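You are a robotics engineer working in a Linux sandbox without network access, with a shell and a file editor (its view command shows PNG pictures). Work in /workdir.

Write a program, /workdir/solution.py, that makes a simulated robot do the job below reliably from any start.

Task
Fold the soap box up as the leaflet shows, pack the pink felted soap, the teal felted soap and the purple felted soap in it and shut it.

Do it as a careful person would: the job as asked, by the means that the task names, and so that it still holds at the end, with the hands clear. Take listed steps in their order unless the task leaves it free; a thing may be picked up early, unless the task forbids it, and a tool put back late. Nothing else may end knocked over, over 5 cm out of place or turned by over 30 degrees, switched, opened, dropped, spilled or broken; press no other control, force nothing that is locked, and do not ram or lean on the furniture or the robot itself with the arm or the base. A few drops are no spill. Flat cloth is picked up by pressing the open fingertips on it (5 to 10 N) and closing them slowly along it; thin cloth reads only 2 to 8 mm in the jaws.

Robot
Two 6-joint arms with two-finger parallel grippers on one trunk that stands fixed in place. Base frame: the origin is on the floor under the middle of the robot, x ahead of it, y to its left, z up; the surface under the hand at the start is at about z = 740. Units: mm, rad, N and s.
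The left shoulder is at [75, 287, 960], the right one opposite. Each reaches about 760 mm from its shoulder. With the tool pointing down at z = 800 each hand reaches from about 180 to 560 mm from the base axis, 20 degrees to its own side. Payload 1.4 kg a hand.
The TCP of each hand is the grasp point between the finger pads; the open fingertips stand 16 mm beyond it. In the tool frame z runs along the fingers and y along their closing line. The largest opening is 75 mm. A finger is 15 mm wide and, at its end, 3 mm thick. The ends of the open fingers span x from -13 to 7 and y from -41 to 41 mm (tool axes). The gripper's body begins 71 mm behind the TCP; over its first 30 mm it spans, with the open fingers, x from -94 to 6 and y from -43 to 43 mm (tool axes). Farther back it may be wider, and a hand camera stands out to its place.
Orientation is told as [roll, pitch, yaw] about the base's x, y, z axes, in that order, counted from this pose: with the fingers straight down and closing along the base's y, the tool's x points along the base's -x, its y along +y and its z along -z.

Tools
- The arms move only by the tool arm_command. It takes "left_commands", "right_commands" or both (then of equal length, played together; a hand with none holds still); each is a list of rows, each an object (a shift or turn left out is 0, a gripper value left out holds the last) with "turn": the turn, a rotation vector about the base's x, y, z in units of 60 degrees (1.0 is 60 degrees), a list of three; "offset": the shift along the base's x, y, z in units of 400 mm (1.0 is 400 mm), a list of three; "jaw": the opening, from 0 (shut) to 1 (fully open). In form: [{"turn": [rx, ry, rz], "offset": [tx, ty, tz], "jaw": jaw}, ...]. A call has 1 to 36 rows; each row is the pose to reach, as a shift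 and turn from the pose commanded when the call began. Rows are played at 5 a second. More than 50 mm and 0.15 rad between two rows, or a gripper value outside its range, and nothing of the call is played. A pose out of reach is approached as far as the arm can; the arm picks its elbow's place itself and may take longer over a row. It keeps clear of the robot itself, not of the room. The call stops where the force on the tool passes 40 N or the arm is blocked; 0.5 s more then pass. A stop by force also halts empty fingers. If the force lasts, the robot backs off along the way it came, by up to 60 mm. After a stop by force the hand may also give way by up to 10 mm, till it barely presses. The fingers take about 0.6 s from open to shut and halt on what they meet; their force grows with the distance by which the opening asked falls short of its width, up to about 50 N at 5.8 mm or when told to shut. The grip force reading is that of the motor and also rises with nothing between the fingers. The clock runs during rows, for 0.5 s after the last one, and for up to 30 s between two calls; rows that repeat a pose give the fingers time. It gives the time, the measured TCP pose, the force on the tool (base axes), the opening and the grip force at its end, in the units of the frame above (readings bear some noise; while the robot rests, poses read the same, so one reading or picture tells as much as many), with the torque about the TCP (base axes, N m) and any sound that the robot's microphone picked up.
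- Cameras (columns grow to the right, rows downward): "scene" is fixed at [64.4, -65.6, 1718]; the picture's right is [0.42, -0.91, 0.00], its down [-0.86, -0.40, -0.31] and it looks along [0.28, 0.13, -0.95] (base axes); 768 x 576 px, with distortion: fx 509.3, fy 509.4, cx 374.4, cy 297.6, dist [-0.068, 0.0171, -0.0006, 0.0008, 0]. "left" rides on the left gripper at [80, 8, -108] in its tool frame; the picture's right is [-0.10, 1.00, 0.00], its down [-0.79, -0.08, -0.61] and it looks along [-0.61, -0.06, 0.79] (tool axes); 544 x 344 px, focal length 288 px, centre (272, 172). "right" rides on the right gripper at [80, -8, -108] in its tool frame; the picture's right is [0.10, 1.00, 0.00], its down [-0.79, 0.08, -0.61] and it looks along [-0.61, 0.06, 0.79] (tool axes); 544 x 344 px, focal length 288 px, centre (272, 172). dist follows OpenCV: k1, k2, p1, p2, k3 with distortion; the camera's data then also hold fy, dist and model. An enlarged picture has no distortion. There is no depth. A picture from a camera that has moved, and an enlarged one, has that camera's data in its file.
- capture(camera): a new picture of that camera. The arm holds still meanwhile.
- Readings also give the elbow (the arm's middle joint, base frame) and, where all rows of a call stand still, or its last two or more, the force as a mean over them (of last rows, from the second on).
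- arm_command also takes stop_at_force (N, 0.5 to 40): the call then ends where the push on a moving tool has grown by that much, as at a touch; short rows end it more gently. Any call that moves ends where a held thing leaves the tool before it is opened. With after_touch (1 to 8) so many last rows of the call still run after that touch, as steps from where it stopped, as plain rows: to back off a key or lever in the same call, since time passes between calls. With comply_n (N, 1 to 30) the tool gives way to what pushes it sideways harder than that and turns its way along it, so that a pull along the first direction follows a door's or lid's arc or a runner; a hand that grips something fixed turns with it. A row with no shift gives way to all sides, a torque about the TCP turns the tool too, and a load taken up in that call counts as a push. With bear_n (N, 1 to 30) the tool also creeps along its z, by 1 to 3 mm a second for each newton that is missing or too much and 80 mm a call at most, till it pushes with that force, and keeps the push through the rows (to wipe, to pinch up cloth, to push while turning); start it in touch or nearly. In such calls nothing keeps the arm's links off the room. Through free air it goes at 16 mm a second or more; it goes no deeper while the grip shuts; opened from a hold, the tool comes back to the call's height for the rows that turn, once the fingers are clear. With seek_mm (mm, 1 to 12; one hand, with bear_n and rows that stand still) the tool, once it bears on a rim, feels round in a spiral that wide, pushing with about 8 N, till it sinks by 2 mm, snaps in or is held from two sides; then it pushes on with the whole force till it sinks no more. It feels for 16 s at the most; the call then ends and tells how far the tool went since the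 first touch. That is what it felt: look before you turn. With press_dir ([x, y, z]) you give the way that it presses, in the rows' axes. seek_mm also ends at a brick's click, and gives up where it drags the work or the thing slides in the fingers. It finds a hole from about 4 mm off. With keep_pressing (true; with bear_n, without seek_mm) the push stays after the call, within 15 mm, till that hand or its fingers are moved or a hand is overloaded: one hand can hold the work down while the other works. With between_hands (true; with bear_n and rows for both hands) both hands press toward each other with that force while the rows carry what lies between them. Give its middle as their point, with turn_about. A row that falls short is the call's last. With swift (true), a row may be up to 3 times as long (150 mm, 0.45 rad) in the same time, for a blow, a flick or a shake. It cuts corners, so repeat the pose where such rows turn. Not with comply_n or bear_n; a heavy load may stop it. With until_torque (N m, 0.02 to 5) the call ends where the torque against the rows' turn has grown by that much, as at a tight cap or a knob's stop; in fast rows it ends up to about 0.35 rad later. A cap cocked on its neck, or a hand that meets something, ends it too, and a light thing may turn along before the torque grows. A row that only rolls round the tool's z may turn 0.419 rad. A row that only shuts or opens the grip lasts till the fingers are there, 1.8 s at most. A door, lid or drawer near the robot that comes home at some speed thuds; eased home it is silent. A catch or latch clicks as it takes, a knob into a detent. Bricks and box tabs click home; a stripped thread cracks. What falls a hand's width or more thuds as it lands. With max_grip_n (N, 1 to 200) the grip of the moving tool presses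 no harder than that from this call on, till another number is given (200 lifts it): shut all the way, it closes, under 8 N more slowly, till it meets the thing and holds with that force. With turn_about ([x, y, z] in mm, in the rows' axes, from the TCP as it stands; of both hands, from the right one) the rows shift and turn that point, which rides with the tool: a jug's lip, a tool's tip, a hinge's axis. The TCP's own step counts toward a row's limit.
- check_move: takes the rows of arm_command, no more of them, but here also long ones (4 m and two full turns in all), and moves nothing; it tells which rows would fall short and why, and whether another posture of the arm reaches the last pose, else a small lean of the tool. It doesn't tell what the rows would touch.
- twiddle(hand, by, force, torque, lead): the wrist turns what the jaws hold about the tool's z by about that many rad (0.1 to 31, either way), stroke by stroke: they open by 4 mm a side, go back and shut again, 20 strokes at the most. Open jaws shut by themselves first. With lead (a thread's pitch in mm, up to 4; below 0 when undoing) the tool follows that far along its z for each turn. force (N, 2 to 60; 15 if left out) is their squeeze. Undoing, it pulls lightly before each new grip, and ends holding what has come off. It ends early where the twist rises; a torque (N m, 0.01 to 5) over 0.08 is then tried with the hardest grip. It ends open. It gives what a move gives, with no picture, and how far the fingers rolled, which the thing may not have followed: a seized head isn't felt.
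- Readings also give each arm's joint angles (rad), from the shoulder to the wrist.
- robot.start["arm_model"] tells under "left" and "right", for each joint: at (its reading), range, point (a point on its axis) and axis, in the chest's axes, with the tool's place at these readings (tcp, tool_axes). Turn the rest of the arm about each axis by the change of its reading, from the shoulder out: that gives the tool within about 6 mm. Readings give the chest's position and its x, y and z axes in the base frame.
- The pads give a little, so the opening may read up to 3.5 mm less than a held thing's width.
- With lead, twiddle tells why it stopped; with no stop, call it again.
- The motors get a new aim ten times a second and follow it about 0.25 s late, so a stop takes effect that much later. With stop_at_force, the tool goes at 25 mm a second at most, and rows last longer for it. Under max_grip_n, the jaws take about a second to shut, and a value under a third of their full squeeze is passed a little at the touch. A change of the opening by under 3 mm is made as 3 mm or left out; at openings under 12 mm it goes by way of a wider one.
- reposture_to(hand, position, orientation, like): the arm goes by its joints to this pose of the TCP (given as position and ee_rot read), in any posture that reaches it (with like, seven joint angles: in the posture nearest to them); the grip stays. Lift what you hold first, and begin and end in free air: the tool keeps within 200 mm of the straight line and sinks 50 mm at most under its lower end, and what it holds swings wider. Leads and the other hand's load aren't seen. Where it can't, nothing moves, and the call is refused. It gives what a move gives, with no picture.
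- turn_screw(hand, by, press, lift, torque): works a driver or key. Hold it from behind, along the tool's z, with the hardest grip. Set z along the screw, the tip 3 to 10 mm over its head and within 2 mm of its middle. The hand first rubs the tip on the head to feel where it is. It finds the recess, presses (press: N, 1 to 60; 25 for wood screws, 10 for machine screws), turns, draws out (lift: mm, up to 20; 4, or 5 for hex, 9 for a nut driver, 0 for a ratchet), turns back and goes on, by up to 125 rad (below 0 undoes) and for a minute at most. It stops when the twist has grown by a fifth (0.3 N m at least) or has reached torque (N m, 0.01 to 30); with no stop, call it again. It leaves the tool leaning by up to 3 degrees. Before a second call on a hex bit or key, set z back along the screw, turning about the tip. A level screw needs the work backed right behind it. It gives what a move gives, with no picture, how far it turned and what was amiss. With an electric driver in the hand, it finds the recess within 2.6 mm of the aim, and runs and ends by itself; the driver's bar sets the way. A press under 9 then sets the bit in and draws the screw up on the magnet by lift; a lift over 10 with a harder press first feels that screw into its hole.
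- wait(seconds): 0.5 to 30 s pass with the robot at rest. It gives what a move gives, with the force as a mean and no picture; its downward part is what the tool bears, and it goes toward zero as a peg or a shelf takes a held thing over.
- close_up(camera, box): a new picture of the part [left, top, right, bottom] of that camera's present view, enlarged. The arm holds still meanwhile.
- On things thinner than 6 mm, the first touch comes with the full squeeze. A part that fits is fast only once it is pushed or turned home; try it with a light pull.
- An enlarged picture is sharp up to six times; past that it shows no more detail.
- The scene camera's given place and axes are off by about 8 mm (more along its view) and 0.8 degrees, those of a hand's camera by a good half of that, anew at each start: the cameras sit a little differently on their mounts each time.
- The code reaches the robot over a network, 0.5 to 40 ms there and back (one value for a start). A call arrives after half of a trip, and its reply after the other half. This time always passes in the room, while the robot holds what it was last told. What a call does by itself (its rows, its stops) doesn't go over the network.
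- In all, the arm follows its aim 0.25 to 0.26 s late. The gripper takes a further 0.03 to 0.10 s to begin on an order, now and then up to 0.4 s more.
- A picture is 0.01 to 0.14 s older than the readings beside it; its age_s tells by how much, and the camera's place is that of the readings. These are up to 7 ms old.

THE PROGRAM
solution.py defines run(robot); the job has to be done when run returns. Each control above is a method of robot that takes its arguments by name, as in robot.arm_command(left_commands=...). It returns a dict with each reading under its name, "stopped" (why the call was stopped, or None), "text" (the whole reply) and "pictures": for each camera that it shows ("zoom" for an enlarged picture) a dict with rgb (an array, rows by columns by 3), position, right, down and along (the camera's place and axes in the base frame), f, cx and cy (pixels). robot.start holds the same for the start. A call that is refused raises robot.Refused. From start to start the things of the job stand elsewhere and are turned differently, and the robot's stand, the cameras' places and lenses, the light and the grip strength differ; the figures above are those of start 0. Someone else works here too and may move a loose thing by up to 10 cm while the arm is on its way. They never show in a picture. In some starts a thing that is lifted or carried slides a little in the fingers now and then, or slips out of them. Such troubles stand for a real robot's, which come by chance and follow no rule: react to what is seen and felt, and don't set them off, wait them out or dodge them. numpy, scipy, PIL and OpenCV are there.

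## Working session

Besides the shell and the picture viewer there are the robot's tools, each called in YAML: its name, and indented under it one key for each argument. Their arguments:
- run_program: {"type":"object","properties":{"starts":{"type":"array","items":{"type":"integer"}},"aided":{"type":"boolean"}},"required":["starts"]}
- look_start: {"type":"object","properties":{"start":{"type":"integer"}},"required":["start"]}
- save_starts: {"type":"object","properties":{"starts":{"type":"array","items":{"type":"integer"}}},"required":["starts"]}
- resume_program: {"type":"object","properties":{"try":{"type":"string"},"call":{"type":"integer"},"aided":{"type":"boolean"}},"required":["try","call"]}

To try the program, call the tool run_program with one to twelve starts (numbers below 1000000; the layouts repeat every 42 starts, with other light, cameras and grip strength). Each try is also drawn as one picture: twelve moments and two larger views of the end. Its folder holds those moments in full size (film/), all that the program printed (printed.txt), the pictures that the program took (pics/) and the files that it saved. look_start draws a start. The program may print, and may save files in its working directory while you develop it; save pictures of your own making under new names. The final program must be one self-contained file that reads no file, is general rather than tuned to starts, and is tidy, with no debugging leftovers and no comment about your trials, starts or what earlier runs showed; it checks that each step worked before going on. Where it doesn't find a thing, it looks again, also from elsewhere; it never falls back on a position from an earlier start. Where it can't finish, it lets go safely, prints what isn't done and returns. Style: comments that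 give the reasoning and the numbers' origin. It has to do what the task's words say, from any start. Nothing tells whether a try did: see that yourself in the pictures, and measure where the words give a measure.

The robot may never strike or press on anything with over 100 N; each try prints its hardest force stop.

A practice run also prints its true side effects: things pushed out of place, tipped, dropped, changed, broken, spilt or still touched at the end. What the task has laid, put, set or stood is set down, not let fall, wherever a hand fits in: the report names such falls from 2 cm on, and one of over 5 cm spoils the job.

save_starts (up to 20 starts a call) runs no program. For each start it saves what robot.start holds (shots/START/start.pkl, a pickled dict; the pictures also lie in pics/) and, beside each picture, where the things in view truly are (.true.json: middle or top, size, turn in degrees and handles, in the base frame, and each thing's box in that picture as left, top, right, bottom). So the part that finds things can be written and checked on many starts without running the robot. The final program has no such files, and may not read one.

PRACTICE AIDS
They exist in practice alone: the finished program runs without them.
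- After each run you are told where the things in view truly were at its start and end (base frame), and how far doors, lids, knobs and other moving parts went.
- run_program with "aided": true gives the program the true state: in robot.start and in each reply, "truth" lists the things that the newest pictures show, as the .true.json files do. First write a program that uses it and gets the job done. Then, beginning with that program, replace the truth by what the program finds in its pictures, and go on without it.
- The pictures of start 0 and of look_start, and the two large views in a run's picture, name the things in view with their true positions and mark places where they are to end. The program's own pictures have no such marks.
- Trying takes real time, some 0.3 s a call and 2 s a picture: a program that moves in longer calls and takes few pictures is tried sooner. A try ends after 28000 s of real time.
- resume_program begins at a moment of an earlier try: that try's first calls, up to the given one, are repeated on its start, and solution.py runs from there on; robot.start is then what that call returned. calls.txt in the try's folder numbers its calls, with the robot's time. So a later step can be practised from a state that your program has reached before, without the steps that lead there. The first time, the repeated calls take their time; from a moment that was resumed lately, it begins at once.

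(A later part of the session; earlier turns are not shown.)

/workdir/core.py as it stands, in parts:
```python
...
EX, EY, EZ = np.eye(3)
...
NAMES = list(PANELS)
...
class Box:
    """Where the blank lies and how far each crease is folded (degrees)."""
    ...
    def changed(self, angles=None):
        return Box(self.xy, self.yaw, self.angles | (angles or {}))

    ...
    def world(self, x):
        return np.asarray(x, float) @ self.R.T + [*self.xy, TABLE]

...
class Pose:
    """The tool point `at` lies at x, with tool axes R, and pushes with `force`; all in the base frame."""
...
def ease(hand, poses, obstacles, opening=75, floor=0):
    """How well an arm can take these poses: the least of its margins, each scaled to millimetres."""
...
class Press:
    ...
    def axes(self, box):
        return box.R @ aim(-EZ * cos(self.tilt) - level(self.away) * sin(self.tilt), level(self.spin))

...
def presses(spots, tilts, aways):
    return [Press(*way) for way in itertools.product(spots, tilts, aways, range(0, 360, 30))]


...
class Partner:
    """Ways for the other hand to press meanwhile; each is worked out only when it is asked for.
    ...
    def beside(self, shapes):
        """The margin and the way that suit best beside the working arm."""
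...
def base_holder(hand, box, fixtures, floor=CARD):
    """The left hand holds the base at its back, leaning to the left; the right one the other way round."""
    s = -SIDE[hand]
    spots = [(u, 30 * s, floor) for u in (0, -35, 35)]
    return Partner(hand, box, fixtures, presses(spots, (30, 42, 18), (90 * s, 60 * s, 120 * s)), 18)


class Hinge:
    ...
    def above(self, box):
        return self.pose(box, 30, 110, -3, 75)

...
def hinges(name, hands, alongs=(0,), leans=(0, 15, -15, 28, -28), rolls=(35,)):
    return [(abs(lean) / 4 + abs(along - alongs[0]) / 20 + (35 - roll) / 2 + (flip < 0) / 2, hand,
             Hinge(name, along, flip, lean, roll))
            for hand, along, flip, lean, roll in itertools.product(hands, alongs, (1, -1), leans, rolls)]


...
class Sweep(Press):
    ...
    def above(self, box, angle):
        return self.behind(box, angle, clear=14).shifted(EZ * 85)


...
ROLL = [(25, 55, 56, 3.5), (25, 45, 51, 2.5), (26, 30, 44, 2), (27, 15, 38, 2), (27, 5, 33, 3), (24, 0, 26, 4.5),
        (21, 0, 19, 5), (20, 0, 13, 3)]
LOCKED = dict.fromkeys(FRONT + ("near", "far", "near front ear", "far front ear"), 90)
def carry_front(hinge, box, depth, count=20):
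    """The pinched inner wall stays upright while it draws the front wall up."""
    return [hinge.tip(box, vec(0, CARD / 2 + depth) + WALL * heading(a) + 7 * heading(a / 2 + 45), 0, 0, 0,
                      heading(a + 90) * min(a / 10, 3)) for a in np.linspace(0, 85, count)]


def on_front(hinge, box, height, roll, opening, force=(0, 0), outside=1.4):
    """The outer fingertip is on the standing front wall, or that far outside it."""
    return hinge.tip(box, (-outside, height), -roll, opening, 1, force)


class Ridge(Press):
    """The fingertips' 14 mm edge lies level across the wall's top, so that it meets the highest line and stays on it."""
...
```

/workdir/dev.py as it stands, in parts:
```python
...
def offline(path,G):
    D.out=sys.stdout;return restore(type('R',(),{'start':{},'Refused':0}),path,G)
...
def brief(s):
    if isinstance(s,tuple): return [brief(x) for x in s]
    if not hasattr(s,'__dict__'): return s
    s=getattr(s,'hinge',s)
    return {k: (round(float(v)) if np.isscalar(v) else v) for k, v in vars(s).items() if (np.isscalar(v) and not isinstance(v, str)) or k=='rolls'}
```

```bash
cd /workdir && cat src/d_move.py
```

```text
# ---------------------------------------------------------------- moving

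# N m per radian by which a joint falls short of its command, and the degrees that friction eats.
STIFFNESS = vec(76, 76, 76, 9, 9, 9)
FRICTION = np.radians([0.25, 0.6, 0.5, 0.3, 0.25, 0.25])
TIP = 16.0
OTHER = dict(zip(HANDS, HANDS[::-1]))


def beads(a, b, radius, count):
    return [[*(vec(*a) + (vec(*b) - a) * f), radius] for f in np.linspace(0, 1, count)]


@functools.cache
def link_spheres(hand, opening):
    y = opening / 2
    tool = beads([-20, 0, -115], [80, -8 * SIDE[hand], -108], 10, 6)
    tool += [[90, -8 * SIDE[hand], -120, 22], [-80, 0, -110, 20]]
    for x in (-12, -44, -78):
        tool += beads([x, -28, -82], [x, 28, -82], 21, 3) + beads([x, -y - 10, -62], [x, y + 10, -62], 19, 2)
    for k in (-1, 1):
        tool += [[-3, k * (y + 1), 8, 8], [-5, k * (y + 3), -10, 11], [-8, k * (y + 6), -32, 15],
                 [-32, k * (y + 6), -35, 16]]
    return [np.array(shape) for shape in (
        beads([0, 0, 0], [0, 0, 264], 42, 6),
        beads([0, 0, 0], [50, 0, 60], 48, 2) + beads([60, 0, 60], [215, 0, 60], 36, 5),
        beads([0, 0, 0], [35, 0, 0], 44, 2) + beads([62, 0, -40], [80, 0, -76], 42, 2),
        beads([0, 0, 0], [0, 0, -60], 38, 3), tool)]


def arm_spheres(hand, q, opening=75):
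    """Spheres (x, y, z, radius) that fill an arm; from the 14th on the hand, the last eight its fingers."""
    shapes = link_spheres(hand, round(opening))
    spheres = np.vstack(shapes)
    spheres[:, :3] = np.vstack([s[:, :3] @ R.T + p for s, (p, R) in zip(shapes, links(hand, q)[1:])])
    return spheres


def body_room(spheres):
    """Distance of wrist and hand from where the controller stops them before the robot's own body."""
    s = spheres[13:]
    return (s[:, 0] - s[:, 3] - np.where(s[:, 2] - s[:, 3] < 880, 160, 135)).min()


def gap(a, b):
    """Least distance between two sets of spheres."""
    return (cdist(a[:, :3], b[:, :3]) - a[:, 3:] - b[:, 3]).min(initial=1000)


def card_spheres(box, without=None, names=NAMES):
    """The raised parts of these panels as small spheres, without one panel and what hangs on it."""
    x = card_points(box, [name for name in names if without not in lineage(name)])
    x = x[x[:, 2] > TABLE + 6]
    return np.c_[x, np.full(len(x), 2.0)]


class Pose:
    """The tool point `at` lies at x, with tool axes R, and pushes with `force`; all in the base frame."""

    def __init__(self, x, R, at=(0, 0, TIP), force=(0, 0, 0)):
        self.x, self.R, self.at, self.force = vec(*x), R, vec(*at), vec(*force)

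    def shifted(self, by, force=(0, 0, 0)):
        return Pose(self.x + by, self.R, self.at, force)

    def withdrawn(self, back, up=0):
        return self.shifted(EZ * up - self.R[:, 2] * back)

    def pushing(self, force=(0, 0, 0)):
        return Pose(self.x, self.R, self.at, force)

    def toward(self, other, f):
        start = self.x + self.R @ (other.at - self.at)
        return Pose(start + (other.x - start) * f, rot(rotvec(other.R @ self.R.T) * f) @ self.R, other.at,
                    self.force + (other.force - self.force) * f)

    def joints(self, hand):
        return inverse(hand, self.x - self.R @ self.at, self.R)

    def command(self, hand):
        """The joints are springs: aiming past the pose by torque over stiffness gives the force."""
        q = self.joints(hand)
        if q is None:
            raise Mishap("a pose is out of reach")
        return q + jacobian(hand, q, self.x)[:3].T @ self.force / 1000 / STIFFNESS if self.force.any() else q


class Rig:
    """The robot, moved in true places."""

    def __init__(self, robot):
        self.robot, self.reading = robot, robot.start
        self.believe(Belief())
        self.sent, self.asked, self.lead, self.goal = {}, {}, {}, {}
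        self.holding, self.unsure, self.seated, self.gains = {}, {}, {}, {}
        self.flattened, self.heard, self.fresh, self.mishaps = set(), "", None, 0
        self.jaw = {h: self.opening(h) for h in HANDS}
        # Until the leaflet is found, it is taken to stand as near as it can without touching the blank.
        self.fixtures, self.bare, self.home = leaflet_spheres(Spot(0, (550, 200), 0)), False, None
        self.resume()
        self.scene = self.view("scene", robot.start["pictures"]["scene"])
        self.parks = {h: self.parking(h) for h in HANDS}

    def believe(self, belief):
        self.belief = belief
        KNOWN_ERRORS.update({hand: belief.arm_errors(hand) for hand in HANDS})

    @property
    def box(self):
        return self.belief.box

    def parking(self, hand):
        """Joint angles with the arm swung aside, as little as leaves the bench in the scene camera's sight."""
        bench = self.scene.project(vec(*itertools.product(range(220, 700, 30), range(-380, 560, 30), [TABLE])))

        def aside(swing):
            R = turn(EZ, -swing * SIDE[hand])
            return inverse(hand, shoulder(hand) + R @ [230, 0, 40], R @ DOWN)

        def cost(swing):
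            self.scene.cover(arm_spheres(hand, aside(swing)))
            return (~self.scene.shows(bench)).sum() + swing / 5

        return aside(min((52, 80, 105, 130), key=cost))

    def resume(self):
        """Rows count from the last command, which a stop replaces: an absolute move makes it known again."""
        for h in HANDS:
            for tries_left in (2, 1, 0):
                q = np.clip(self.read_joints(h), Q_MIN + 0.04, Q_MAX - 0.04)
                p, R = forward(h, q, NO_ERRORS)
                try:
                    self.reading = self.robot.reposture_to(
                        hand=h, position=p.tolist(), orientation=Rotation.from_matrix(R @ DOWN).as_euler("xyz").tolist(),
                        like=np.insert(q, 2, 0).tolist())
                    break
                except self.robot.Refused:
                    if not tries_left:
                        raise
                    self.reading = self.robot.arm_command(**{h + "_commands": [{"offset": [0, 0, k / 80]} for k in range(7)]})
            self.sent[h], self.asked[h], self.lead[h] = q, q, np.zeros(6)
            self.goal[h] = Pose(*forward(h, q), at=(0, 0, 0))

    def read_joints(self, hand):
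        return np.array(self.reading[hand + "_joint angles"])[[0, 1, 3, 4, 5, 6]]

    def flex(self, hand):
        """Under load the links give by a further 8 % of what the motors give, which no reading shows."""
        return 0.08 * (self.read_joints(hand) - self.asked[hand])

    def joints(self, hand):
        return self.read_joints(hand) + self.flex(hand)

    def pose(self, hand, at=(0, 0, TIP)):
        p, R = forward(hand, self.joints(hand))
        return Pose(p + R @ at, R, at)

    def push(self, hand, at):
        """The force at a tool point that would explain how far it has stayed behind its command."""
        q = self.joints(hand)
        J = jacobian(hand, q, self.pose(hand, at).x)[:3]
        return 1000 * np.linalg.solve(J / STIFFNESS @ J.T, J @ (self.asked[hand] - q))

    def opening(self, hand):
        return self.reading[hand + "_gripper_width"]

    def spheres(self, hand):
        return arm_spheres(hand, self.joints(hand), self.opening(hand))

    def view(self, camera, picture):
        arm = (self.read_joints(camera), self.flex(camera)) if camera in HANDS else ()
        view = View(picture, camera, self.gains.get(camera, 1), BENCH["edge"], *arm)
        view.correct(self.belief.state)
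        view.cover(np.vstack([self.spheres(h) for h in HANDS]))
        return view

    def look(self, camera):
        return self.view(camera, self.robot.capture(camera=camera)["pictures"][camera])

    def overview(self):
        """The scene camera's picture, enlarged round the card."""
        self.scene.correct(self.belief.state)
        px = self.scene.project(card_points(self.box))
        part = np.clip([px.min(0) - 18, px.max(0) + 18], 0, self.scene.tan.shape[::-1]).astype(int)
        return self.view("scene", self.robot.close_up(camera="scene", box=part.ravel().tolist())["pictures"]["zoom"])

    def observe(self, *hands, mm=20, deg=5):
        """Finds the box again, and the creases that are `unsure`, with the scene camera and these hands'."""
        views = [self.overview(), *map(self.look, hands)]
        belief = self.belief.followed(views, self.unsure, mm, deg)
        found, total = agreement(belief.box, views)
        seen(self, views, belief, found / (total + 1))  #D
        if found < 0.5 * total + 10:
            raise Mishap("the box is not as expected")
        self.believe(belief)
        self.unsure = {}

    def play(self, paths, jaws=None, again=3):
        """Plays joint angles for one or both hands, and openings: a row for each, or more if it is far."""
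        jaws, rows, self.fresh = jaws or {}, [], None
        origin = dict(self.sent)
        for i, ends in enumerate(zip(*paths.values())):
            last, count = dict(self.sent), 1
            for h, q in zip(paths, ends):
                self.command(h, q)
                # A row may be 50 mm and 0.15 rad long.
                fine = [forward(h, q, NO_ERRORS) for q in np.linspace(last[h], self.sent[h], 5)]
                for (p0, R0), (p1, R1) in zip(fine, fine[1:]):
                    size = max(np.linalg.norm(p1 - p0) / 42, np.linalg.norm(rotvec(R1 @ R0.T)) / 0.125)
                    count = max(count, int(4 * size) + 1)
            rows += [(i, {h: last[h] + (self.sent[h] - last[h]) * (k + 1) / count for h in paths}) for k in range(count)]
        for first in range(0, len(rows), 36):
            call = {h + "_commands": [] for h in paths}
            for h in paths:
                p0, R0 = forward(h, rows[first - 1][1][h] if first else origin[h], NO_ERRORS)
                for i, joints in rows[first:first + 36]:
                    p, R = forward(h, joints[h], NO_ERRORS)
                    row = {"offset": ((p - p0) / 400).tolist(), "turn": (rotvec(R @ R0.T) / (np.pi / 3)).tolist()}
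                    call[h + "_commands"].append(row | ({"jaw": float(np.clip(jaws[h][i] / 75, 0, 1))} if h in jaws else {}))
            trouble = self.send(**call)
            if trouble:
                # A panel that turns between the fingers counts as a thing that has left them: go on from there.
                slip = re.search(r"row (\d+).*left the tool", trouble)
                if not (slip and again):
                    raise Mishap("a move was cut short")
                i = rows[min(first + int(slip.group(1)), len(rows)) - 1][0]
                return self.play({h: paths[h][i:] for h in paths}, {h: jaws[h][i:] for h in jaws}, again - 1)

    def send(self, tool="arm_command", **call):
        """Makes a call; returns its text if it was cut short."""
        try:
            self.reading = getattr(self.robot, tool)(**call)
        except self.robot.Refused:
            self.resume()
            raise
        text = self.reading["text"]
        self.heard += "".join(re.findall("heard:.*", text))
        if self.reading["stopped"] or "out of reach" in text:
            self.resume()
            return text

    def command(self, hand, q):
        """Notes the joint angles to send. A joint stays behind by its friction, so they lead by that much."""
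        lead = self.lead[hand]
        self.lead[hand] = lead + np.clip(2 * (q - self.asked[hand]), np.minimum(-FRICTION - lead, 0),
                                         np.maximum(FRICTION - lead, 0))
        self.sent[hand] = np.clip(q + self.lead[hand], Q_MIN + 0.01, Q_MAX - 0.01)
        self.asked[hand] = self.sent[hand] - self.lead[hand]

    def follow(self, hand, steps, jaws=None):
        """Plays one row for each pose and opening.

        If the other hand holds the card down, it answers most of every level push with the opposite one.
        """
        paths, hold = {hand: steps}, self.holding.get(OTHER[hand])
        if hold:
            paths[OTHER[hand]] = [hold.pushing(hold.force - step.force * [0.7, 0.7, 0]) for step in steps]
        if jaws is not None:
            self.jaw[hand] = jaws[-1]
        self.together(paths, None if jaws is None else {hand: jaws})

    def together(self, paths, jaws=None):
        self.play({h: [step.command(h) for step in steps] for h, steps in paths.items()}, jaws)
        self.goal |= {h: steps[-1] for h, steps in paths.items()}
        trace(self, paths)  #D

    def move(self, hand, *poses, speed=12, rate=4, jaw=None):
        """Straight moves through the poses, at most `speed` mm and `rate` degrees a row."""
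        steps = []
        for start, pose in zip((self.goal[hand], *poses), poses):
            (p0, R0), (p1, R1) = forward(hand, start.command(hand)), forward(hand, pose.command(hand))
            turned = np.degrees(np.linalg.norm(rotvec(R1 @ R0.T)))
            count = int(max(np.linalg.norm(p1 - p0) / speed, turned / rate)) + 1
            steps += [start.toward(pose, (k + 1) / count) for k in range(count)]
        self.follow(hand, steps, None if jaw is None else np.linspace(self.jaw[hand], jaw, len(steps) + 1)[1:])

    def grip(self, hand, opening, force=200, rows=3):
        """Works the fingers alone and returns their opening."""
        self.jaw[hand] = opening = float(np.clip(opening, 0, 75))
        if "passed its limit" in (self.send(**{hand + "_commands": [{"jaw": opening / 75}] * rows}, max_grip_n=force) or ""):
            raise Mishap("the fingers have jammed")
        trace(self, [hand])  #D
        return self.opening(hand)

    def wait(self, seconds):
        if self.send("wait", seconds=seconds):
            raise Mishap("a hand was overloaded")

    def settle(self, hand, within=0.8):
        """In free air: adds to the command what the joints have fallen short by."""
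        goal = self.goal[hand]
        for _ in range(4):
            if np.linalg.norm(self.pose(hand, goal.at).x - goal.x) < within:
                return
            short = self.asked[hand] - self.joints(hand)
            self.lead[hand] = np.clip(self.lead[hand] + short, -3 * FRICTION, 3 * FRICTION)
            self.play({hand: [self.asked[hand]]})
        if np.linalg.norm(self.pose(hand, goal.at).x - goal.x) > 12:
            self.resume()
            raise Mishap("a hand does not get to its place")

    def feel(self, hand):
        """The hand bears on a known height. That corrects the arm's model, and with it the force."""
        goal = self.goal[hand]
        felt = self.pose(hand, goal.at).x
        error = goal.x[2] - felt[2]
        log('   feel', hand[0], error)  #D
        if abs(error) < 14:
            self.belief.learn_height(hand, error_effects(hand, self.joints(hand), felt, KNOWN_ERRORS[hand])[2], error)
            self.believe(self.belief)
            if abs(error) > 2:
                self.follow(hand, [goal] * 2)

    def clearance(self, hand, q, obstacles, opening=75):
        """Distance of an arm from the robot's trunk, the obstacles and a floor as high as the soaps and baskets."""
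        s = arm_spheres(hand, q, opening)
        low = s[13:][s[13:, 2] - s[13:, 3] < 900]
        return min((s[:, 2] - s[:, 3]).min() - TABLE - 35, (low[:, 0] - low[:, 3]).min(initial=1000) - 130,
                   gap(s, obstacles))

    def obstacles(self, hand, carrying=False):
        """A soap stands out from the fingers, so with one the card counts as thicker."""
        return np.vstack([self.fixtures, card_spheres(self.box) + [0, 0, 0, 14 * carrying],
                          self.spheres(OTHER[hand]) + [0, 0, 0, 12]])

    def park(self, *hands):
        for hand in hands or HANDS:
            if abs(self.asked[hand] - self.parks[hand]).max() > 0.2:
                self.travel(hand, self.parks[hand])

    def travel(self, hand, target, jaw=None, carrying=False):
        """Goes by the joints to a pose or joint angles, round whatever is in the way; there it sets the opening."""
        end = target.joints(hand) if isinstance(target, Pose) else target
        if joint_room(end) < 0:
            raise Mishap("a pose is out of reach")
        obstacles, dice = self.obstacles(hand, carrying), np.random.default_rng(self.mishaps)

        def room(q):
            return self.clearance(hand, q, obstacles, self.opening(hand)) if joint_room(q) >= 0 else -1000

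        def shifted(q, by, back=0):
            p, R = forward(hand, q)
            return inverse(hand, p + by - R[:, 2] * back, R)

        def way_out(q):
            """Small steps from a tight place, each the one that gains the most room."""
            way = [q]
            while room(q) < 24 and len(way) < 14:
                q = max([shifted(q, EZ * 10), shifted(q, 0, 10), *(q + dice.normal(0, 0.018, (30, 6)))], key=room)
                if room(q) <= room(way[-1]):
                    break
                way.append(q)
            return way

        first, last = way_out(np.clip(self.joints(hand), Q_MIN, Q_MAX)), way_out(end)[::-1]
        a, b = first[-1], last[0]
        need = min(20, room(a) - 4, room(b) - 4)

        def free(a, b):
            return all(room(q) >= need for q in np.linspace(a, b, int(abs(b - a).max() / 0.05) + 2)[1:-1])

        def routes():
            yield []
            for height in (40, 90, 150):
                yield [shifted(a, EZ * height), shifted(b, EZ * height)]
            for k in range(600):
                up = [shifted(q, EZ * dice.uniform(0, 120) + dice.normal(0, 25, 3), dice.uniform(0, 60)) for q in (a, b)]
                middle = (a + b) / 2 + dice.normal(0, 0.35, 6) - [0, 0.3, 0, 0, 0, 0] if k % 8 else self.parks[hand]
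                yield [up[0] if k % 3 else a, middle, up[1] if k % 5 else b]

        for route in routes():
            stops = [a, *route, b]
            if all(joint_room(q) > 0.03 and room(q) >= need for q in route) and all(map(free, stops, stops[1:])):
                break
        else:
            raise Mishap("there is no free way for the " + hand + " arm")
        path, jaws = [*first[1:], *route, *last], None
        if jaw is not None and abs(jaw - self.jaw[hand]) > 1:
            jaws = {hand: [self.jaw[hand]] * len(path) + [jaw] * 3}
            path, self.jaw[hand] = path + [end] * 3, jaw
        self.play({hand: path}, jaws)
        self.goal[hand] = target if isinstance(target, Pose) else Pose(*forward(hand, end), at=(0, 0, 0))
```

```bash
cd /workdir && cat > t.py <<'EOF'
import core,dev,time,numpy as np,itertools
from core import *
import glob
for s in (1,10,11,12,14,18,23,24,28):
    rig=dev.offline(f'098_start{s}/s5',vars(core));t=time.time()
    box,fixtures=rig.box,rig.fixtures
    def poses(hinge):
        return ([hinge.above(box), *carry_front(hinge, box, 25, 3), on_front(hinge, box, *ROLL[0][:3], outside=88)]
                + [on_front(hinge, box, *stage[:3], (4, -7)) for stage in (ROLL[0], ROLL[3], (8, 0, 10))])
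    ridges = [Ridge(end, tilt, slant, flip)
              for slant, tilt, end, flip in itertools.product((30, 15, 42, 0, 54), (25, 35, 15, 43), (1, -1), (0, 180))]
    ridge = Partner("left", box.changed(LOCKED), fixtures, ridges, 28, NAMES[1:], slice(-1, None))
    old = Partner("left", box.changed(LOCKED), fixtures, presses([(66, -82, 53), (-66, -82, 53)], (33, 42, 22), (60, 90, 120, 30, 150)), 28, NAMES[1:], slice(-1, None))
    hold=base_holder("left", box, fixtures)
    print(s,box.xy.round(),round(box.yaw))
    for c,h,hinge in hinges("front", ["right"], leans=(24, -24, 32, -32, 15, -15)):
        m,sh=ease(h,poses(hinge),fixtures,50,22)
        if m>-15:
            a,b,o=hold.beside(sh),ridge.beside(sh),old.beside(sh)
            print('   ',hinge.flip,hinge.lean,round(m),'hold',round(a[0]),'ridge',round(b[0]),b[1].spot[0],dev.brief(b[1]),round(ridge.known[b[1]][0]),'old',round(o[0]),o[1].spot[0],dev.brief(o[1]))
EOF
timeout 500 python3 t.py
```

```text
1 [447. 171.] 4
    -1 24 24 hold 14 ridge -6 -66 {'tilt': 43, 'away': 126, 'spin': 126} -6 old 2 -66 {'tilt': 42, 'away': 120, 'spin': 150}
    -1 32 22 hold 14 ridge -22 -66 {'tilt': 43, 'away': 138, 'spin': 138} -22 old 0 66 {'tilt': 42, 'away': 90, 'spin': 90}
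10 [367. 249.] -6
    1 24 -4 hold 23 ridge 2 66 {'tilt': 25, 'away': 42, 'spin': 42} 2 old 13 66 {'tilt': 33, 'away': 60, 'spin': 180}
    1 15 11 hold 13 ridge -13 66 {'tilt': 35, 'away': 54, 'spin': 54} -13 old 5 66 {'tilt': 42, 'away': 90, 'spin': 210}
    -1 24 23 hold 15 ridge -2 66 {'tilt': 25, 'away': 42, 'spin': 42} 2 old 2 -66 {'tilt': 42, 'away': 120, 'spin': 180}
    -1 32 11 hold 15 ridge 3 66 {'tilt': 15, 'away': 30, 'spin': 30} 30 old 9 66 {'tilt': 33, 'away': 60, 'spin': 30}
11 [440. 124.] -11
    -1 24 24 hold 14 ridge -19 -66 {'tilt': 43, 'away': 126, 'spin': 126} -10 old 0 -66 {'tilt': 42, 'away': 120, 'spin': 180}
    -1 32 22 hold 14 ridge -28 -66 {'tilt': 35, 'away': 165, 'spin': 345} -15 old -3 66 {'tilt': 42, 'away': 90, 'spin': 90}
    -1 15 24 hold 14 ridge -10 -66 {'tilt': 43, 'away': 126, 'spin': 126} -10 old 8 -66 {'tilt': 42, 'away': 120, 'spin': 150}
12 [395. 126.] -5
    -1 24 24 hold 13 ridge -13 66 {'tilt': 25, 'away': 54, 'spin': 54} 19 old 1 66 {'tilt': 42, 'away': 60, 'spin': 60}
    -1 32 22 hold 13 ridge -1 66 {'tilt': 25, 'away': 54, 'spin': 54} 19 old 11 66 {'tilt': 42, 'away': 60, 'spin': 30}
    -1 15 24 hold 13 ridge -16 66 {'tilt': 25, 'away': 54, 'spin': 54} 19 old -8 -66 {'tilt': 42, 'away': 120, 'spin': 150}
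14 [381. 127.] -5
    -1 24 24 hold 13 ridge -14 66 {'tilt': 25, 'away': 54, 'spin': 54} 2 old -2 66 {'tilt': 42, 'away': 60, 'spin': 30}
    -1 32 22 hold 13 ridge -1 66 {'tilt': 25, 'away': 54, 'spin': 54} 2 old 9 66 {'tilt': 33, 'away': 60, 'spin': 30}
    -1 15 24 hold 13 ridge -16 66 {'tilt': 25, 'away': 54, 'spin': 54} 2 old -13 -66 {'tilt': 42, 'away': 90, 'spin': 180}
    -1 -15 7 hold 13 ridge -13 -66 {'tilt': 35, 'away': 180, 'spin': 360} -13 old 12 -66 {'tilt': 42, 'away': 90, 'spin': 150}
18 [367. 194.] -11
    1 15 7 hold 18 ridge -29 66 {'tilt': 15, 'away': 54, 'spin': 54} -6 old 5 66 {'tilt': 42, 'away': 90, 'spin': 210}
    -1 24 10 hold 14 ridge -11 66 {'tilt': 15, 'away': 30, 'spin': 30} 4 old -11 66 {'tilt': 22, 'away': 60, 'spin': 30}
    -1 32 1 hold 14 ridge 3 66 {'tilt': 15, 'away': 30, 'spin': 30} 4 old -3 66 {'tilt': 22, 'away': 30, 'spin': 0}
    -1 15 22 hold 14 ridge -30 -66 {'tilt': 15, 'away': 180, 'spin': 360} -3 old -3 -66 {'tilt': 42, 'away': 120, 'spin': 180}
23 [360. 131.] -12
    -1 24 1 hold 14 ridge -11 66 {'tilt': 15, 'away': 30, 'spin': 30} -5 old -6 66 {'tilt': 33, 'away': 60, 'spin': 30}
    -1 15 13 hold 14 ridge -24 66 {'tilt': 25, 'away': 54, 'spin': 54} -12 old -10 -66 {'tilt': 42, 'away': 90, 'spin': 180}
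    -1 -15 9 hold 14 ridge -30 -66 {'tilt': 25, 'away': 180, 'spin': 360} -30 old 12 -66 {'tilt': 42, 'away': 90, 'spin': 150}
24 [328. 189.] -7
    -1 15 -1 hold 15 ridge -14 66 {'tilt': 35, 'away': 54, 'spin': 54} -14 old -5 -66 {'tilt': 42, 'away': 90, 'spin': 180}
28 [396. 123.] -7
    -1 24 24 hold 13 ridge -23 -66 {'tilt': 25, 'away': 165, 'spin': 345} -12 old -7 66 {'tilt': 42, 'away': 60, 'spin': 180}
    -1 32 22 hold 13 ridge -28 -66 {'tilt': 35, 'away': 180, 'spin': 360} -7 old 2 66 {'tilt': 42, 'away': 60, 'spin': 180}
    -1 15 24 hold 13 ridge -31 -66 {'tilt': 15, 'away': 165, 'spin': 345} 14 old -9 -66 {'tilt': 42, 'away': 120, 'spin': 150}
```

```bash
cd /workdir && sed -n 1,125p src/a_geom.py
```

```text
"""Folds the soap box as its leaflet shows, packs the three soaps and shuts it.

The card's outline is fitted to every picture. That tells where the box lies and how far each crease
is folded, and it calibrates the arms and cameras. A crease keeps about 0.63 of the angle at which it
was held for some seconds, less 5 degrees, so every panel is bent well past its place.
"""
import contextlib
import functools
import itertools
import re
from collections import namedtuple

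import cv2
import numpy as np
from scipy.ndimage import gaussian_filter, map_coordinates, maximum_filter1d
from scipy.spatial.distance import cdist
from scipy.spatial.transform import Rotation
from dev import *  #D

HANDS = ("left", "right")
TABLE = 740.0
EX, EY, EZ = np.eye(3)


class GiveUp(Exception):
    """A step has failed and cannot be repaired."""


class Mishap(Exception):
    """Something went otherwise than planned: back off, look again and repeat the step."""


def vec(*x):
    return np.array(x, float)


def unit(x):
    return np.asarray(x, float) / np.linalg.norm(x)


def sin(deg):
    return np.sin(np.radians(deg))


def cos(deg):
    return np.cos(np.radians(deg))


def level(deg):
    return vec(cos(deg), sin(deg), 0)


def rot(rotvec):
    return cv2.Rodrigues(np.asarray(rotvec, float))[0]


def turn(axis, deg):
    return rot(np.asarray(axis, float) * np.radians(deg))


def rotvec(R):
    return Rotation.from_matrix(R).as_rotvec()


def aim(along, closing):
    """Tool axes for fingers that point `along` and close as near to `closing` as that allows."""
    z = unit(along)
    y = unit(closing - z * (z @ closing))
    return np.c_[np.cross(y, z), y, z]


# ---------------------------------------------------------------- the arms
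# Link lengths and ranges are those of robot.start["arm_model"], without its locked third joint.

SIDE = {"left": -1, "right": 1}
DOWN = np.diag([-1.0, 1, -1])
Q_MIN = vec(-2.583, -1.536, 0.035, -1.536, 0.035, -2.059)
Q_MAX = vec(3.019, 2.059, 3.054, 1.536, 3.107, 2.059)
Q_SQUARE = vec(0, 0, np.pi / 2, np.pi / 2, np.pi / 2, 0)
WRIST_TO_TCP = vec(44, 0, 166.3)
# An arm's errors are six joint offsets, and the shift and turn of its shoulder. The robot's own readings
# and commands know of none; all else goes by what the cameras have found out so far.
NO_ERRORS = np.zeros(12)
KNOWN_ERRORS = dict.fromkeys(HANDS, NO_ERRORS)


def shoulder(hand):
    return vec(60, -300 * SIDE[hand], 960)


def links(hand, q, errors=None):
    """Place and axes of the six links; the last is the tool."""
    errors = KNOWN_ERRORS[hand] if errors is None else errors
    s, d = SIDE[hand], q + errors[:6] - Q_SQUARE
    R1 = rot(errors[9:12]) @ rot(EZ * s * d[0])
    R2 = R1 @ rot(EY * d[1])
    R3 = R2 @ rot(EY * d[2])
    R4 = R3 @ rot(EY * d[3])
    R5 = R4 @ rot(-EX * s * d[4])
    R6 = R5 @ rot(-EZ * s * d[5]) @ DOWN
    p1 = shoulder(hand) + errors[6:9]
    p2 = p1 + R1 @ [20, 0, 0]
    p3 = p2 + R2 @ [0, 0, 264]
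    p4 = p3 + R3 @ [245, 0, 60]
    p5 = p4 + R4 @ [0, 0, -74]
    return [(p1, R1), (p2, R2), (p3, R3), (p4, R4), (p5, R5), (p5 + R6 @ WRIST_TO_TCP, R6)]


def forward(hand, q, errors=None):
    return links(hand, q, errors)[5]


def inverse(hand, p, R):
    """Joint angles (elbow up) for a tool pose, or None beyond the arm's length."""
    s, errors = SIDE[hand], KNOWN_ERRORS[hand]
    stand = rot(errors[9:]).T
    w = stand @ (p - R @ WRIST_TO_TCP - shoulder(hand) - errors[6:9])
    swing = np.arctan2(w[1], w[0])
    Q = rot(-EZ * swing) @ stand @ R @ DOWN
    pitch = np.arctan2(Q[0, 2], Q[2, 2])
    x = np.hypot(w[0], w[1]) - 20 + 74 * np.sin(pitch)
    z = w[2] + 74 * np.cos(pitch)
    k = (264 ** 2 + x * x + z * z - 245 ** 2 - 60 ** 2) / (2 * 264 * np.hypot(x, z))
    if abs(k) > 1:
        return None
```

```bash
cd /workdir && sed -n 150,259p src/a_geom.py; cat src/h_run.py
```

```text
    return np.c_[jacobian(hand, q, point, errors), stand]


# ---------------------------------------------------------------- the blank
# Box frame: origin under the middle of the base, u (x) to the far side wall, v (y) to the lid.
# The outline was measured in enlarged pictures of the flat blank.

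CARD = 2.7
HALF = 86.5
WALL = 47.0


def mirrored(outline):
    return [(-u, v) for u, v in outline[::-1]]


def symmetric(half):
    return half + mirrored(half)


# name: parent, a point on the crease, the crease's axis (folding up is positive), outline
PANELS = {
    "base": (None, None, None, symmetric([(HALF, -HALF), (HALF, HALF)])),
    "front": ("base", (0, -HALF), (-1, 0), symmetric([(88, -133.5), (88, -HALF)])),
    "top": ("front", (0, -133.5), (-1, 0), symmetric([(84, -140.5), (84, -133.5)])),
    "inner": ("top", (0, -140.5), (-1, 0),
              symmetric([(31, -185), (32, -188), (63, -188), (64, -185), (80.6, -185), (83.8, -140.5)])),
    "back": ("base", (0, HALF), (1, 0), symmetric([(86, HALF), (86, 133.5)])),
    "lid": ("back", (0, 133.5), (1, 0), symmetric([(82, 133.5), (82, 295.5), (76.5, 297)])),
    "flap": ("lid", (0, 297), (1, 0), symmetric([(76.5, 297), (65.5, 334)])),
}
for _name, _s in (("far", 1), ("near", -1)):
    _own = (lambda outline: outline) if _s > 0 else mirrored
    PANELS[_name] = ("base", (HALF * _s, 0), (0, -_s),
                     _own([(HALF, -83.2), (133.4, -83.2), (133.4, 83.2), (HALF, 83.2)]))
    PANELS[_name + " front ear"] = (_name, (0, -83.2), (-1, 0), _own(
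        [(89.3, -83.2), (89.3, -142.9), (121.4, -142.9), (131.4, -122.5), (131.4, -83.2)]))
    PANELS[_name + " back ear"] = (_name, (0, 83.2), (1, 0), _own(
        [(89.3, 83.2), (131.4, 83.2), (131.4, 117.5), (121, 137.1), (89.3, 137.1)]))
    PANELS[_name + " wing"] = ("lid", (82 * _s, 0), (0, -_s), _own(
        [(82, 138.4), (90.5, 140.4), (99, 146.3), (106.2, 154.6), (112.9, 166), (120.7, 182),
         (120.7, 273.3), (82, 288.5)]))
NAMES = list(PANELS)


def lineage(name):
    """The creases between the base and a panel."""
    return [] if name == "base" else lineage(PANELS[name][0]) + [name]


def inside(outline, x):
    """Which of the points x lie in the polygon."""
    a = np.asarray(outline, float)
    b = np.roll(a, -1, 0)
    u, v = x[:, :1], x[:, 1:2]
    rise = np.where(b[:, 1] == a[:, 1], 1e-9, b[:, 1] - a[:, 1])
    crossed = ((a[:, 1] > v) != (b[:, 1] > v)) & (u < a[:, 0] + (v - a[:, 1]) * (b[:, 0] - a[:, 0]) / rise)
    return crossed.sum(1) % 2 == 1


class Box:
    """Where the blank lies and how far each crease is folded (degrees)."""

    def __init__(self, xy, yaw, angles=None):
        self.xy, self.yaw = vec(*xy), float(yaw)
        self.angles = dict.fromkeys(NAMES[1:], 0.0) | (angles or {})

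    def changed(self, angles=None):
        return Box(self.xy, self.yaw, self.angles | (angles or {}))

    @property
    def R(self):
        return turn(EZ, self.yaw)

    def world(self, x):
        return np.asarray(x, float) @ self.R.T + [*self.xy, TABLE]

    def local(self, x):
        return (np.asarray(x, float) - [*self.xy, TABLE]) @ self.R

    def placed(self):
        """For each panel, the turn and shift that take its flat coordinates into the base frame."""
        out = {"base": (self.R, vec(*self.xy, TABLE))}
        for name in NAMES[1:]:
            parent, point, axis, _ = PANELS[name]
            R, pivot = turn([*axis, 0], self.angles[name]), vec(*point, CARD / 2)
            Rp, tp = out[parent]
            out[name] = Rp @ R, Rp @ (pivot - R @ pivot) + tp
        return out

    def point(self, name, u, v):
        """Box coordinates of the point of a panel that lay at u, v in the flat blank."""
        R, t = self.placed()[name]
        return self.local(R @ [u, v, CARD / 2] + t)


def panel_grid(name):
    corners = np.array(PANELS[name][3], float)
    axes = [np.linspace(lo + 0.5, hi - 0.5, int((hi - lo) / 14) + 2) for lo, hi in zip(corners.min(0), corners.max(0))]
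    grid = np.array(list(itertools.product(*axes)))
    grid = np.vstack([grid[inside(corners, grid)], corners])
    return np.c_[grid, np.full(len(grid), CARD / 2)]


PANEL_GRIDS = {name: panel_grid(name) for name in NAMES}


def card_points(box, names=NAMES):
    placed = box.placed()
    return np.vstack([PANEL_GRIDS[n] @ placed[n][0].T + placed[n][1] for n in names])


# ---------------------------------------------------------------- the job

ATTEMPTS = 10


def locate_box(rig):
    """Searches all the bench for the box, with the arms out of the way."""
    rig.park()
    try:
        return rig.observe(mm=25)
    except Mishap:
        spot = find_box(rig.look("scene"), rig.box)
    log('find_box', *spot)  #D
    if spot.quality < 0.5:
        raise Mishap("the box is not to be seen")
    rig.belief.put(Box(spot.xy, spot.yaw, rig.box.angles))
    rig.observe(mm=30, deg=6)


def calibrate(rig, hand):
    """Three looks at the blank, each with another roll of the wrist, tell the errors of an arm and its camera."""
    poses, views = viewpoints(rig, hand, rig.box.world([0, 0, 0])), []
    for share in (0.03, 0.5, 0.97):
        rig.travel(hand, poses[int(share * len(poses))], jaw=75)
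        views.append(rig.look(hand))
    rig.gains[hand], tips = white_balance(views), finger_tips(views)
    if tips is not None:
        rig.belief.learn_mount(views[0], tips)
    for view in views:
        view.balance(rig.gains[hand])
        view.correct(rig.belief.state)
        view.cover(view.arms)
    poor = 0
    for view in views:
        belief, match = rig.belief.calibrated(view)
        log(' calibrate', hand, match * 100, np.degrees(belief.arm_errors(hand)[:6]), belief.arm_errors(hand)[6:9], rig.box.xy, tips is None)  #D
        poor += match < 0.65
        if match > 0.55:
            rig.believe(belief)
            view.correct(belief.state)
            rig.bare |= bare_bench(view)
    if poor > 1:
        raise Mishap("the blank is not where it was")
    # The robot's head and arms may hide the near part of the bench from the scene camera.
    for y in (150, 400) if hand == "left" else (-50,):
        poses = viewpoints(rig, hand, vec(BENCH["edge"] + 110, y, TABLE))
        for pose in poses[len(poses) // 4::len(poses) // 2 + 1]:
            rig.travel(hand, pose)
            rig.bare |= bare_bench(rig.look(hand))
    rig.park(hand)


def find_fixtures(rig, view, margin=0):
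    rig.bare |= bare_bench(view)
    leaflet, BENCH["edge"] = find_leaflet(view), bench_edge(view, bare_bench(view))
    log(' edge', BENCH["edge"], *leaflet)  #D
    if leaflet.quality > 0.6:
        rig.fixtures = leaflet_spheres(leaflet) + [0, 0, 0, margin]


def survey(rig):
    """Finds the blank and the leaflet, and calibrates the arms."""
    rig.believe(Belief())
    rig.park()
    view = rig.look("scene")
    rig.gains["scene"] = white_balance([view])
    view.balance(rig.gains["scene"])
    blank = find_box(view, rig.box)
    if blank.quality < 0.5:
        raise Mishap("the blank is not to be seen")
    rig.belief.put(Box(blank.xy, blank.yaw))
    # An arm that is not yet calibrated may be 25 mm off.
    find_fixtures(rig, view, 15)
    rig.observe(mm=30, deg=6)
    for hand in HANDS:
        calibrate(rig, hand)
    found, total = agreement(rig.box, [rig.overview()])
    if found < 0.55 * total:
        raise Mishap("the blank has been moved")
    view = rig.look("scene")
    find_fixtures(rig, view)
    bench = bench_map(view)
    rig.bare |= bench.drawn(bench.outlines(rig.box), bench.corner, rig.bare.shape) > 0


def back_off(rig):
    """Lets go of the card and takes both hands out of the way, as far as that can be done."""
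    rig.holding.clear()
    for hand in HANDS:
        if rig.pose(hand).x[2] < TABLE + 230:
            with contextlib.suppress(Mishap, rig.robot.Refused):
                rig.move(hand, rig.pose(hand))
                draw_out(rig, hand, min(rig.opening(hand) + 16, 75), 45, 20)
    for hand in HANDS * 2:
        with contextlib.suppress(Mishap, rig.robot.Refused):
            rig.park(hand)


def persist(rig, step, *arguments):
    """Does a step; after a mishap it backs off, finds the box again and goes on from what it sees."""
    for attempt in range(ATTEMPTS):
        try:
            if attempt and step is not survey:
                locate_box(rig)
            return step(rig, *arguments)
        except (Mishap, rig.robot.Refused) as mishap:
            reason = mishap
            rig.mishaps += 1
            log('MISHAP', rig.robot.n, str(mishap)[:200])  #D
            back_off(rig)
    raise GiveUp(reason)


STEPS = [("finding the blank", survey),
         ("the side walls", fold_sides),
         *((f"the {side} {end} ear", fold_ear, f"{side} {end} ear") for end in ("front", "back") for side in ("far", "near")),
         ("the front wall", fold_front),
         ("the back wall", fold_back),
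         *((f"the {side} wing", fold_upright, side + " wing") for side in ("near", "far")),
         ("the flap", fold_flap),
         ("packing the soaps", pack),
         ("shutting the lid", shut)]


def run(robot):
    return dev_run(robot, globals())  #D
    rig = Rig(robot)
    for done, (_, *step) in enumerate(STEPS):
        try:
            persist(rig, *step)
        except GiveUp as reason:
            print(f"Stopped because {reason}. Not done: {', '.join(name for name, *_ in STEPS[done:])}.")
            return
    back_off(rig)
    print("The box is folded, packed and shut.")
```

```bash
cd /workdir && cat > t.py <<'EOF'
import core,dev,time,numpy as np,itertools
from core import *
import glob
class R2(Press):
    def __init__(s,u,tilt,away,off):
        super().__init__((u,-81,53),tilt,away,away+off)
        e=s.axes(Box((0,0),0))[:,0]; s.across,s.slope=abs(e[1]),abs(e[2])
    def pose(self, box, press=0, up=0, pull=0):
        return Pose(box.world(self.spot) + EZ * up, self.axes(box), force=-EZ * press)
ridges=[R2(*w) for w in itertools.product((66,-66,76,-76),(15,25,35,43,51),range(0,181,15),range(0,360,20))]
ridges=[r for r in ridges if r.across>0.5 and r.slope<0.45]
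print(len(ridges))
for s in (1,10,11,12,14,18,23,24,28):
    rig=dev.offline(f'098_start{s}/s5',vars(core));t=time.time()
    box,fixtures=rig.box,rig.fixtures
    def poses(hinge):
        return ([hinge.above(box), *carry_front(hinge, box, 25, 3), on_front(hinge, box, *ROLL[0][:3], outside=88)]
                + [on_front(hinge, box, *stage[:3], (4, -7)) for stage in (ROLL[0], ROLL[3], (8, 0, 10))])
    P=Partner("left", box.changed(LOCKED), fixtures, ridges, 28, NAMES[1:], slice(-1, None))
    print(s,box.xy.round(),round(box.yaw))
    for c,h,hinge in hinges("front", ["right"], leans=(24, -24, 32, -32, 15, -15)):
        m,sh=ease(h,poses(hinge),fixtures,50,22)
        if m>-5:
            out=''
            for lim,ac in ((0.12,0.7),(0.25,0.5),(0.45,0.5)):
                P.ways=[r for r in ridges if r.slope<lim and r.across>ac]
                b=P.beside(sh); w=b[1]
                out+=' | %d u%d t%d a%d o%d ac%.1f sl%.2f'%(b[0],w.spot[0],w.tilt,w.away,w.spin-w.away,w.across,w.slope)
            print('   ',hinge.flip,hinge.lean,round(m),out)
EOF
timeout 560 python3 t.py
```

```text
2012
1 [447. 171.] 4
    -1 24 24  | -12 u-76 t35 a165 o0 ac1.0 sl0.00 | 0 u-76 t35 a135 o20 ac0.9 sl0.23 | 7 u-76 t43 a120 o20 ac0.7 sl0.30
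    -1 32 22  | -11 u66 t15 a30 o160 ac1.0 sl0.09 | 2 u66 t35 a75 o340 ac0.6 sl0.23 | 5 u66 t51 a75 o340 ac0.5 sl0.39
10 [367. 249.] -6
    1 24 -4  | 2 u66 t25 a45 o0 ac0.7 sl0.00 | 8 u66 t35 a45 o160 ac0.9 sl0.23 | 13 u66 t35 a60 o140 ac0.9 sl0.41
    1 15 11  | -13 u76 t25 a45 o0 ac0.7 sl0.00 | -1 u76 t35 a45 o160 ac0.9 sl0.23 | 4 u76 t35 a60 o140 ac0.9 sl0.41
    -1 24 23  | -2 u76 t15 a30 o0 ac0.9 sl0.00 | 2 u76 t25 a45 o340 ac0.9 sl0.16 | 2 u76 t25 a45 o340 ac0.9 sl0.16
    -1 32 11  | 11 u76 t15 a30 o0 ac0.9 sl0.00 | 12 u76 t25 a60 o340 ac0.8 sl0.16 | 12 u76 t25 a60 o340 ac0.8 sl0.16
11 [440. 124.] -11
    -1 24 24  | -24 u-76 t35 a135 o0 ac0.7 sl0.00 | -3 u-66 t35 a150 o20 ac1.0 sl0.23 | 1 u-76 t51 a105 o20 ac0.5 sl0.39
    -1 32 22  | -18 u76 t15 a120 o20 ac0.8 sl0.09 | -11 u76 t15 a90 o60 ac0.8 sl0.23 | -3 u-66 t51 a120 o20 ac0.7 sl0.39
    -1 15 24  | -13 u-66 t35 a135 o0 ac0.7 sl0.00 | 5 u-66 t35 a135 o20 ac0.9 sl0.23 | 11 u-66 t43 a120 o20 ac0.7 sl0.30
12 [395. 126.] -5
    -1 24 24  | -6 u76 t15 a0 o180 ac1.0 sl0.00 | 4 u76 t35 a60 o340 ac0.7 sl0.23 | 4 u76 t35 a60 o340 ac0.7 sl0.23
    -1 32 22  | 6 u76 t15 a0 o180 ac1.0 sl0.00 | 14 u66 t35 a60 o0 ac0.5 sl0.00 | 14 u66 t35 a60 o0 ac0.5 sl0.00
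    -1 15 24  | -22 u76 t15 a15 o160 ac1.0 sl0.09 | -9 u76 t35 a60 o340 ac0.7 sl0.23 | 6 u-66 t51 a105 o20 ac0.5 sl0.39
14 [381. 127.] -5
    -1 24 24  | -6 u76 t15 a0 o180 ac1.0 sl0.00 | 1 u66 t35 a60 o0 ac0.5 sl0.00 | 2 u76 t51 a75 o340 ac0.5 sl0.39
    -1 32 22  | 5 u76 t15 a15 o160 ac1.0 sl0.09 | 15 u76 t25 a60 o340 ac0.8 sl0.16 | 15 u76 t25 a60 o340 ac0.8 sl0.16
    -1 15 24  | -20 u76 t15 a15 o160 ac1.0 sl0.09 | -9 u76 t35 a60 o340 ac0.7 sl0.23 | -4 u-66 t51 a105 o20 ac0.5 sl0.39
    -1 -15 7  | -12 u-66 t35 a180 o180 ac1.0 sl0.00 | -7 u-66 t15 a105 o60 ac0.9 sl0.23 | 11 u-66 t35 a90 o40 ac0.6 sl0.41
18 [367. 194.] -11
    1 15 7  | -20 u76 t15 a120 o20 ac0.8 sl0.09 | -9 u76 t35 a105 o20 ac0.6 sl0.23 | 4 u66 t35 a105 o40 ac0.7 sl0.41
    -1 24 10  | -5 u76 t15 a30 o0 ac0.9 sl0.00 | -5 u76 t15 a30 o0 ac0.9 sl0.00 | -4 u-66 t51 a105 o20 ac0.5 sl0.39
    -1 32 1  | 4 u76 t15 a30 o340 ac1.0 sl0.09 | 4 u76 t15 a30 o340 ac1.0 sl0.09 | 4 u76 t15 a30 o340 ac1.0 sl0.09
    -1 15 22  | -20 u76 t15 a15 o160 ac1.0 sl0.09 | -18 u76 t25 a75 o340 ac0.6 sl0.16 | 0 u-66 t51 a105 o20 ac0.5 sl0.39
23 [360. 131.] -12
    -1 24 1  | -6 u76 t15 a0 o180 ac1.0 sl0.00 | -4 u76 t25 a60 o340 ac0.8 sl0.16 | -4 u76 t25 a60 o340 ac0.8 sl0.16
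    -1 15 13  | -20 u76 t15 a15 o160 ac1.0 sl0.09 | -15 u76 t15 a15 o140 ac0.9 sl0.17 | -14 u-76 t25 a120 o60 ac0.9 sl0.37
    -1 -15 9  | -21 u-66 t15 a150 o20 ac1.0 sl0.09 | -5 u-76 t15 a120 o60 ac1.0 sl0.23 | 9 u-66 t35 a90 o40 ac0.6 sl0.41
24 [328. 189.] -7
    -1 15 -1  | -14 u76 t15 a0 o160 ac0.9 sl0.09 | -9 u76 t35 a60 o340 ac0.7 sl0.23 | -9 u76 t35 a45 o320 ac0.9 sl0.41
28 [396. 123.] -7
    -1 24 24  | -13 u76 t15 a30 o160 ac1.0 sl0.09 | -2 u76 t25 a75 o340 ac0.6 sl0.16 | 2 u76 t51 a75 o340 ac0.5 sl0.39
    -1 32 22  | -1 u76 t15 a30 o160 ac1.0 sl0.09 | 11 u76 t35 a75 o340 ac0.6 sl0.23 | 13 u76 t51 a75 o340 ac0.5 sl0.39
    -1 15 24  | -30 u-66 t15 a165 o180 ac1.0 sl0.00 | -13 u-66 t25 a150 o20 ac1.0 sl0.16 | 4 u-66 t51 a105 o20 ac0.5 sl0.39
```

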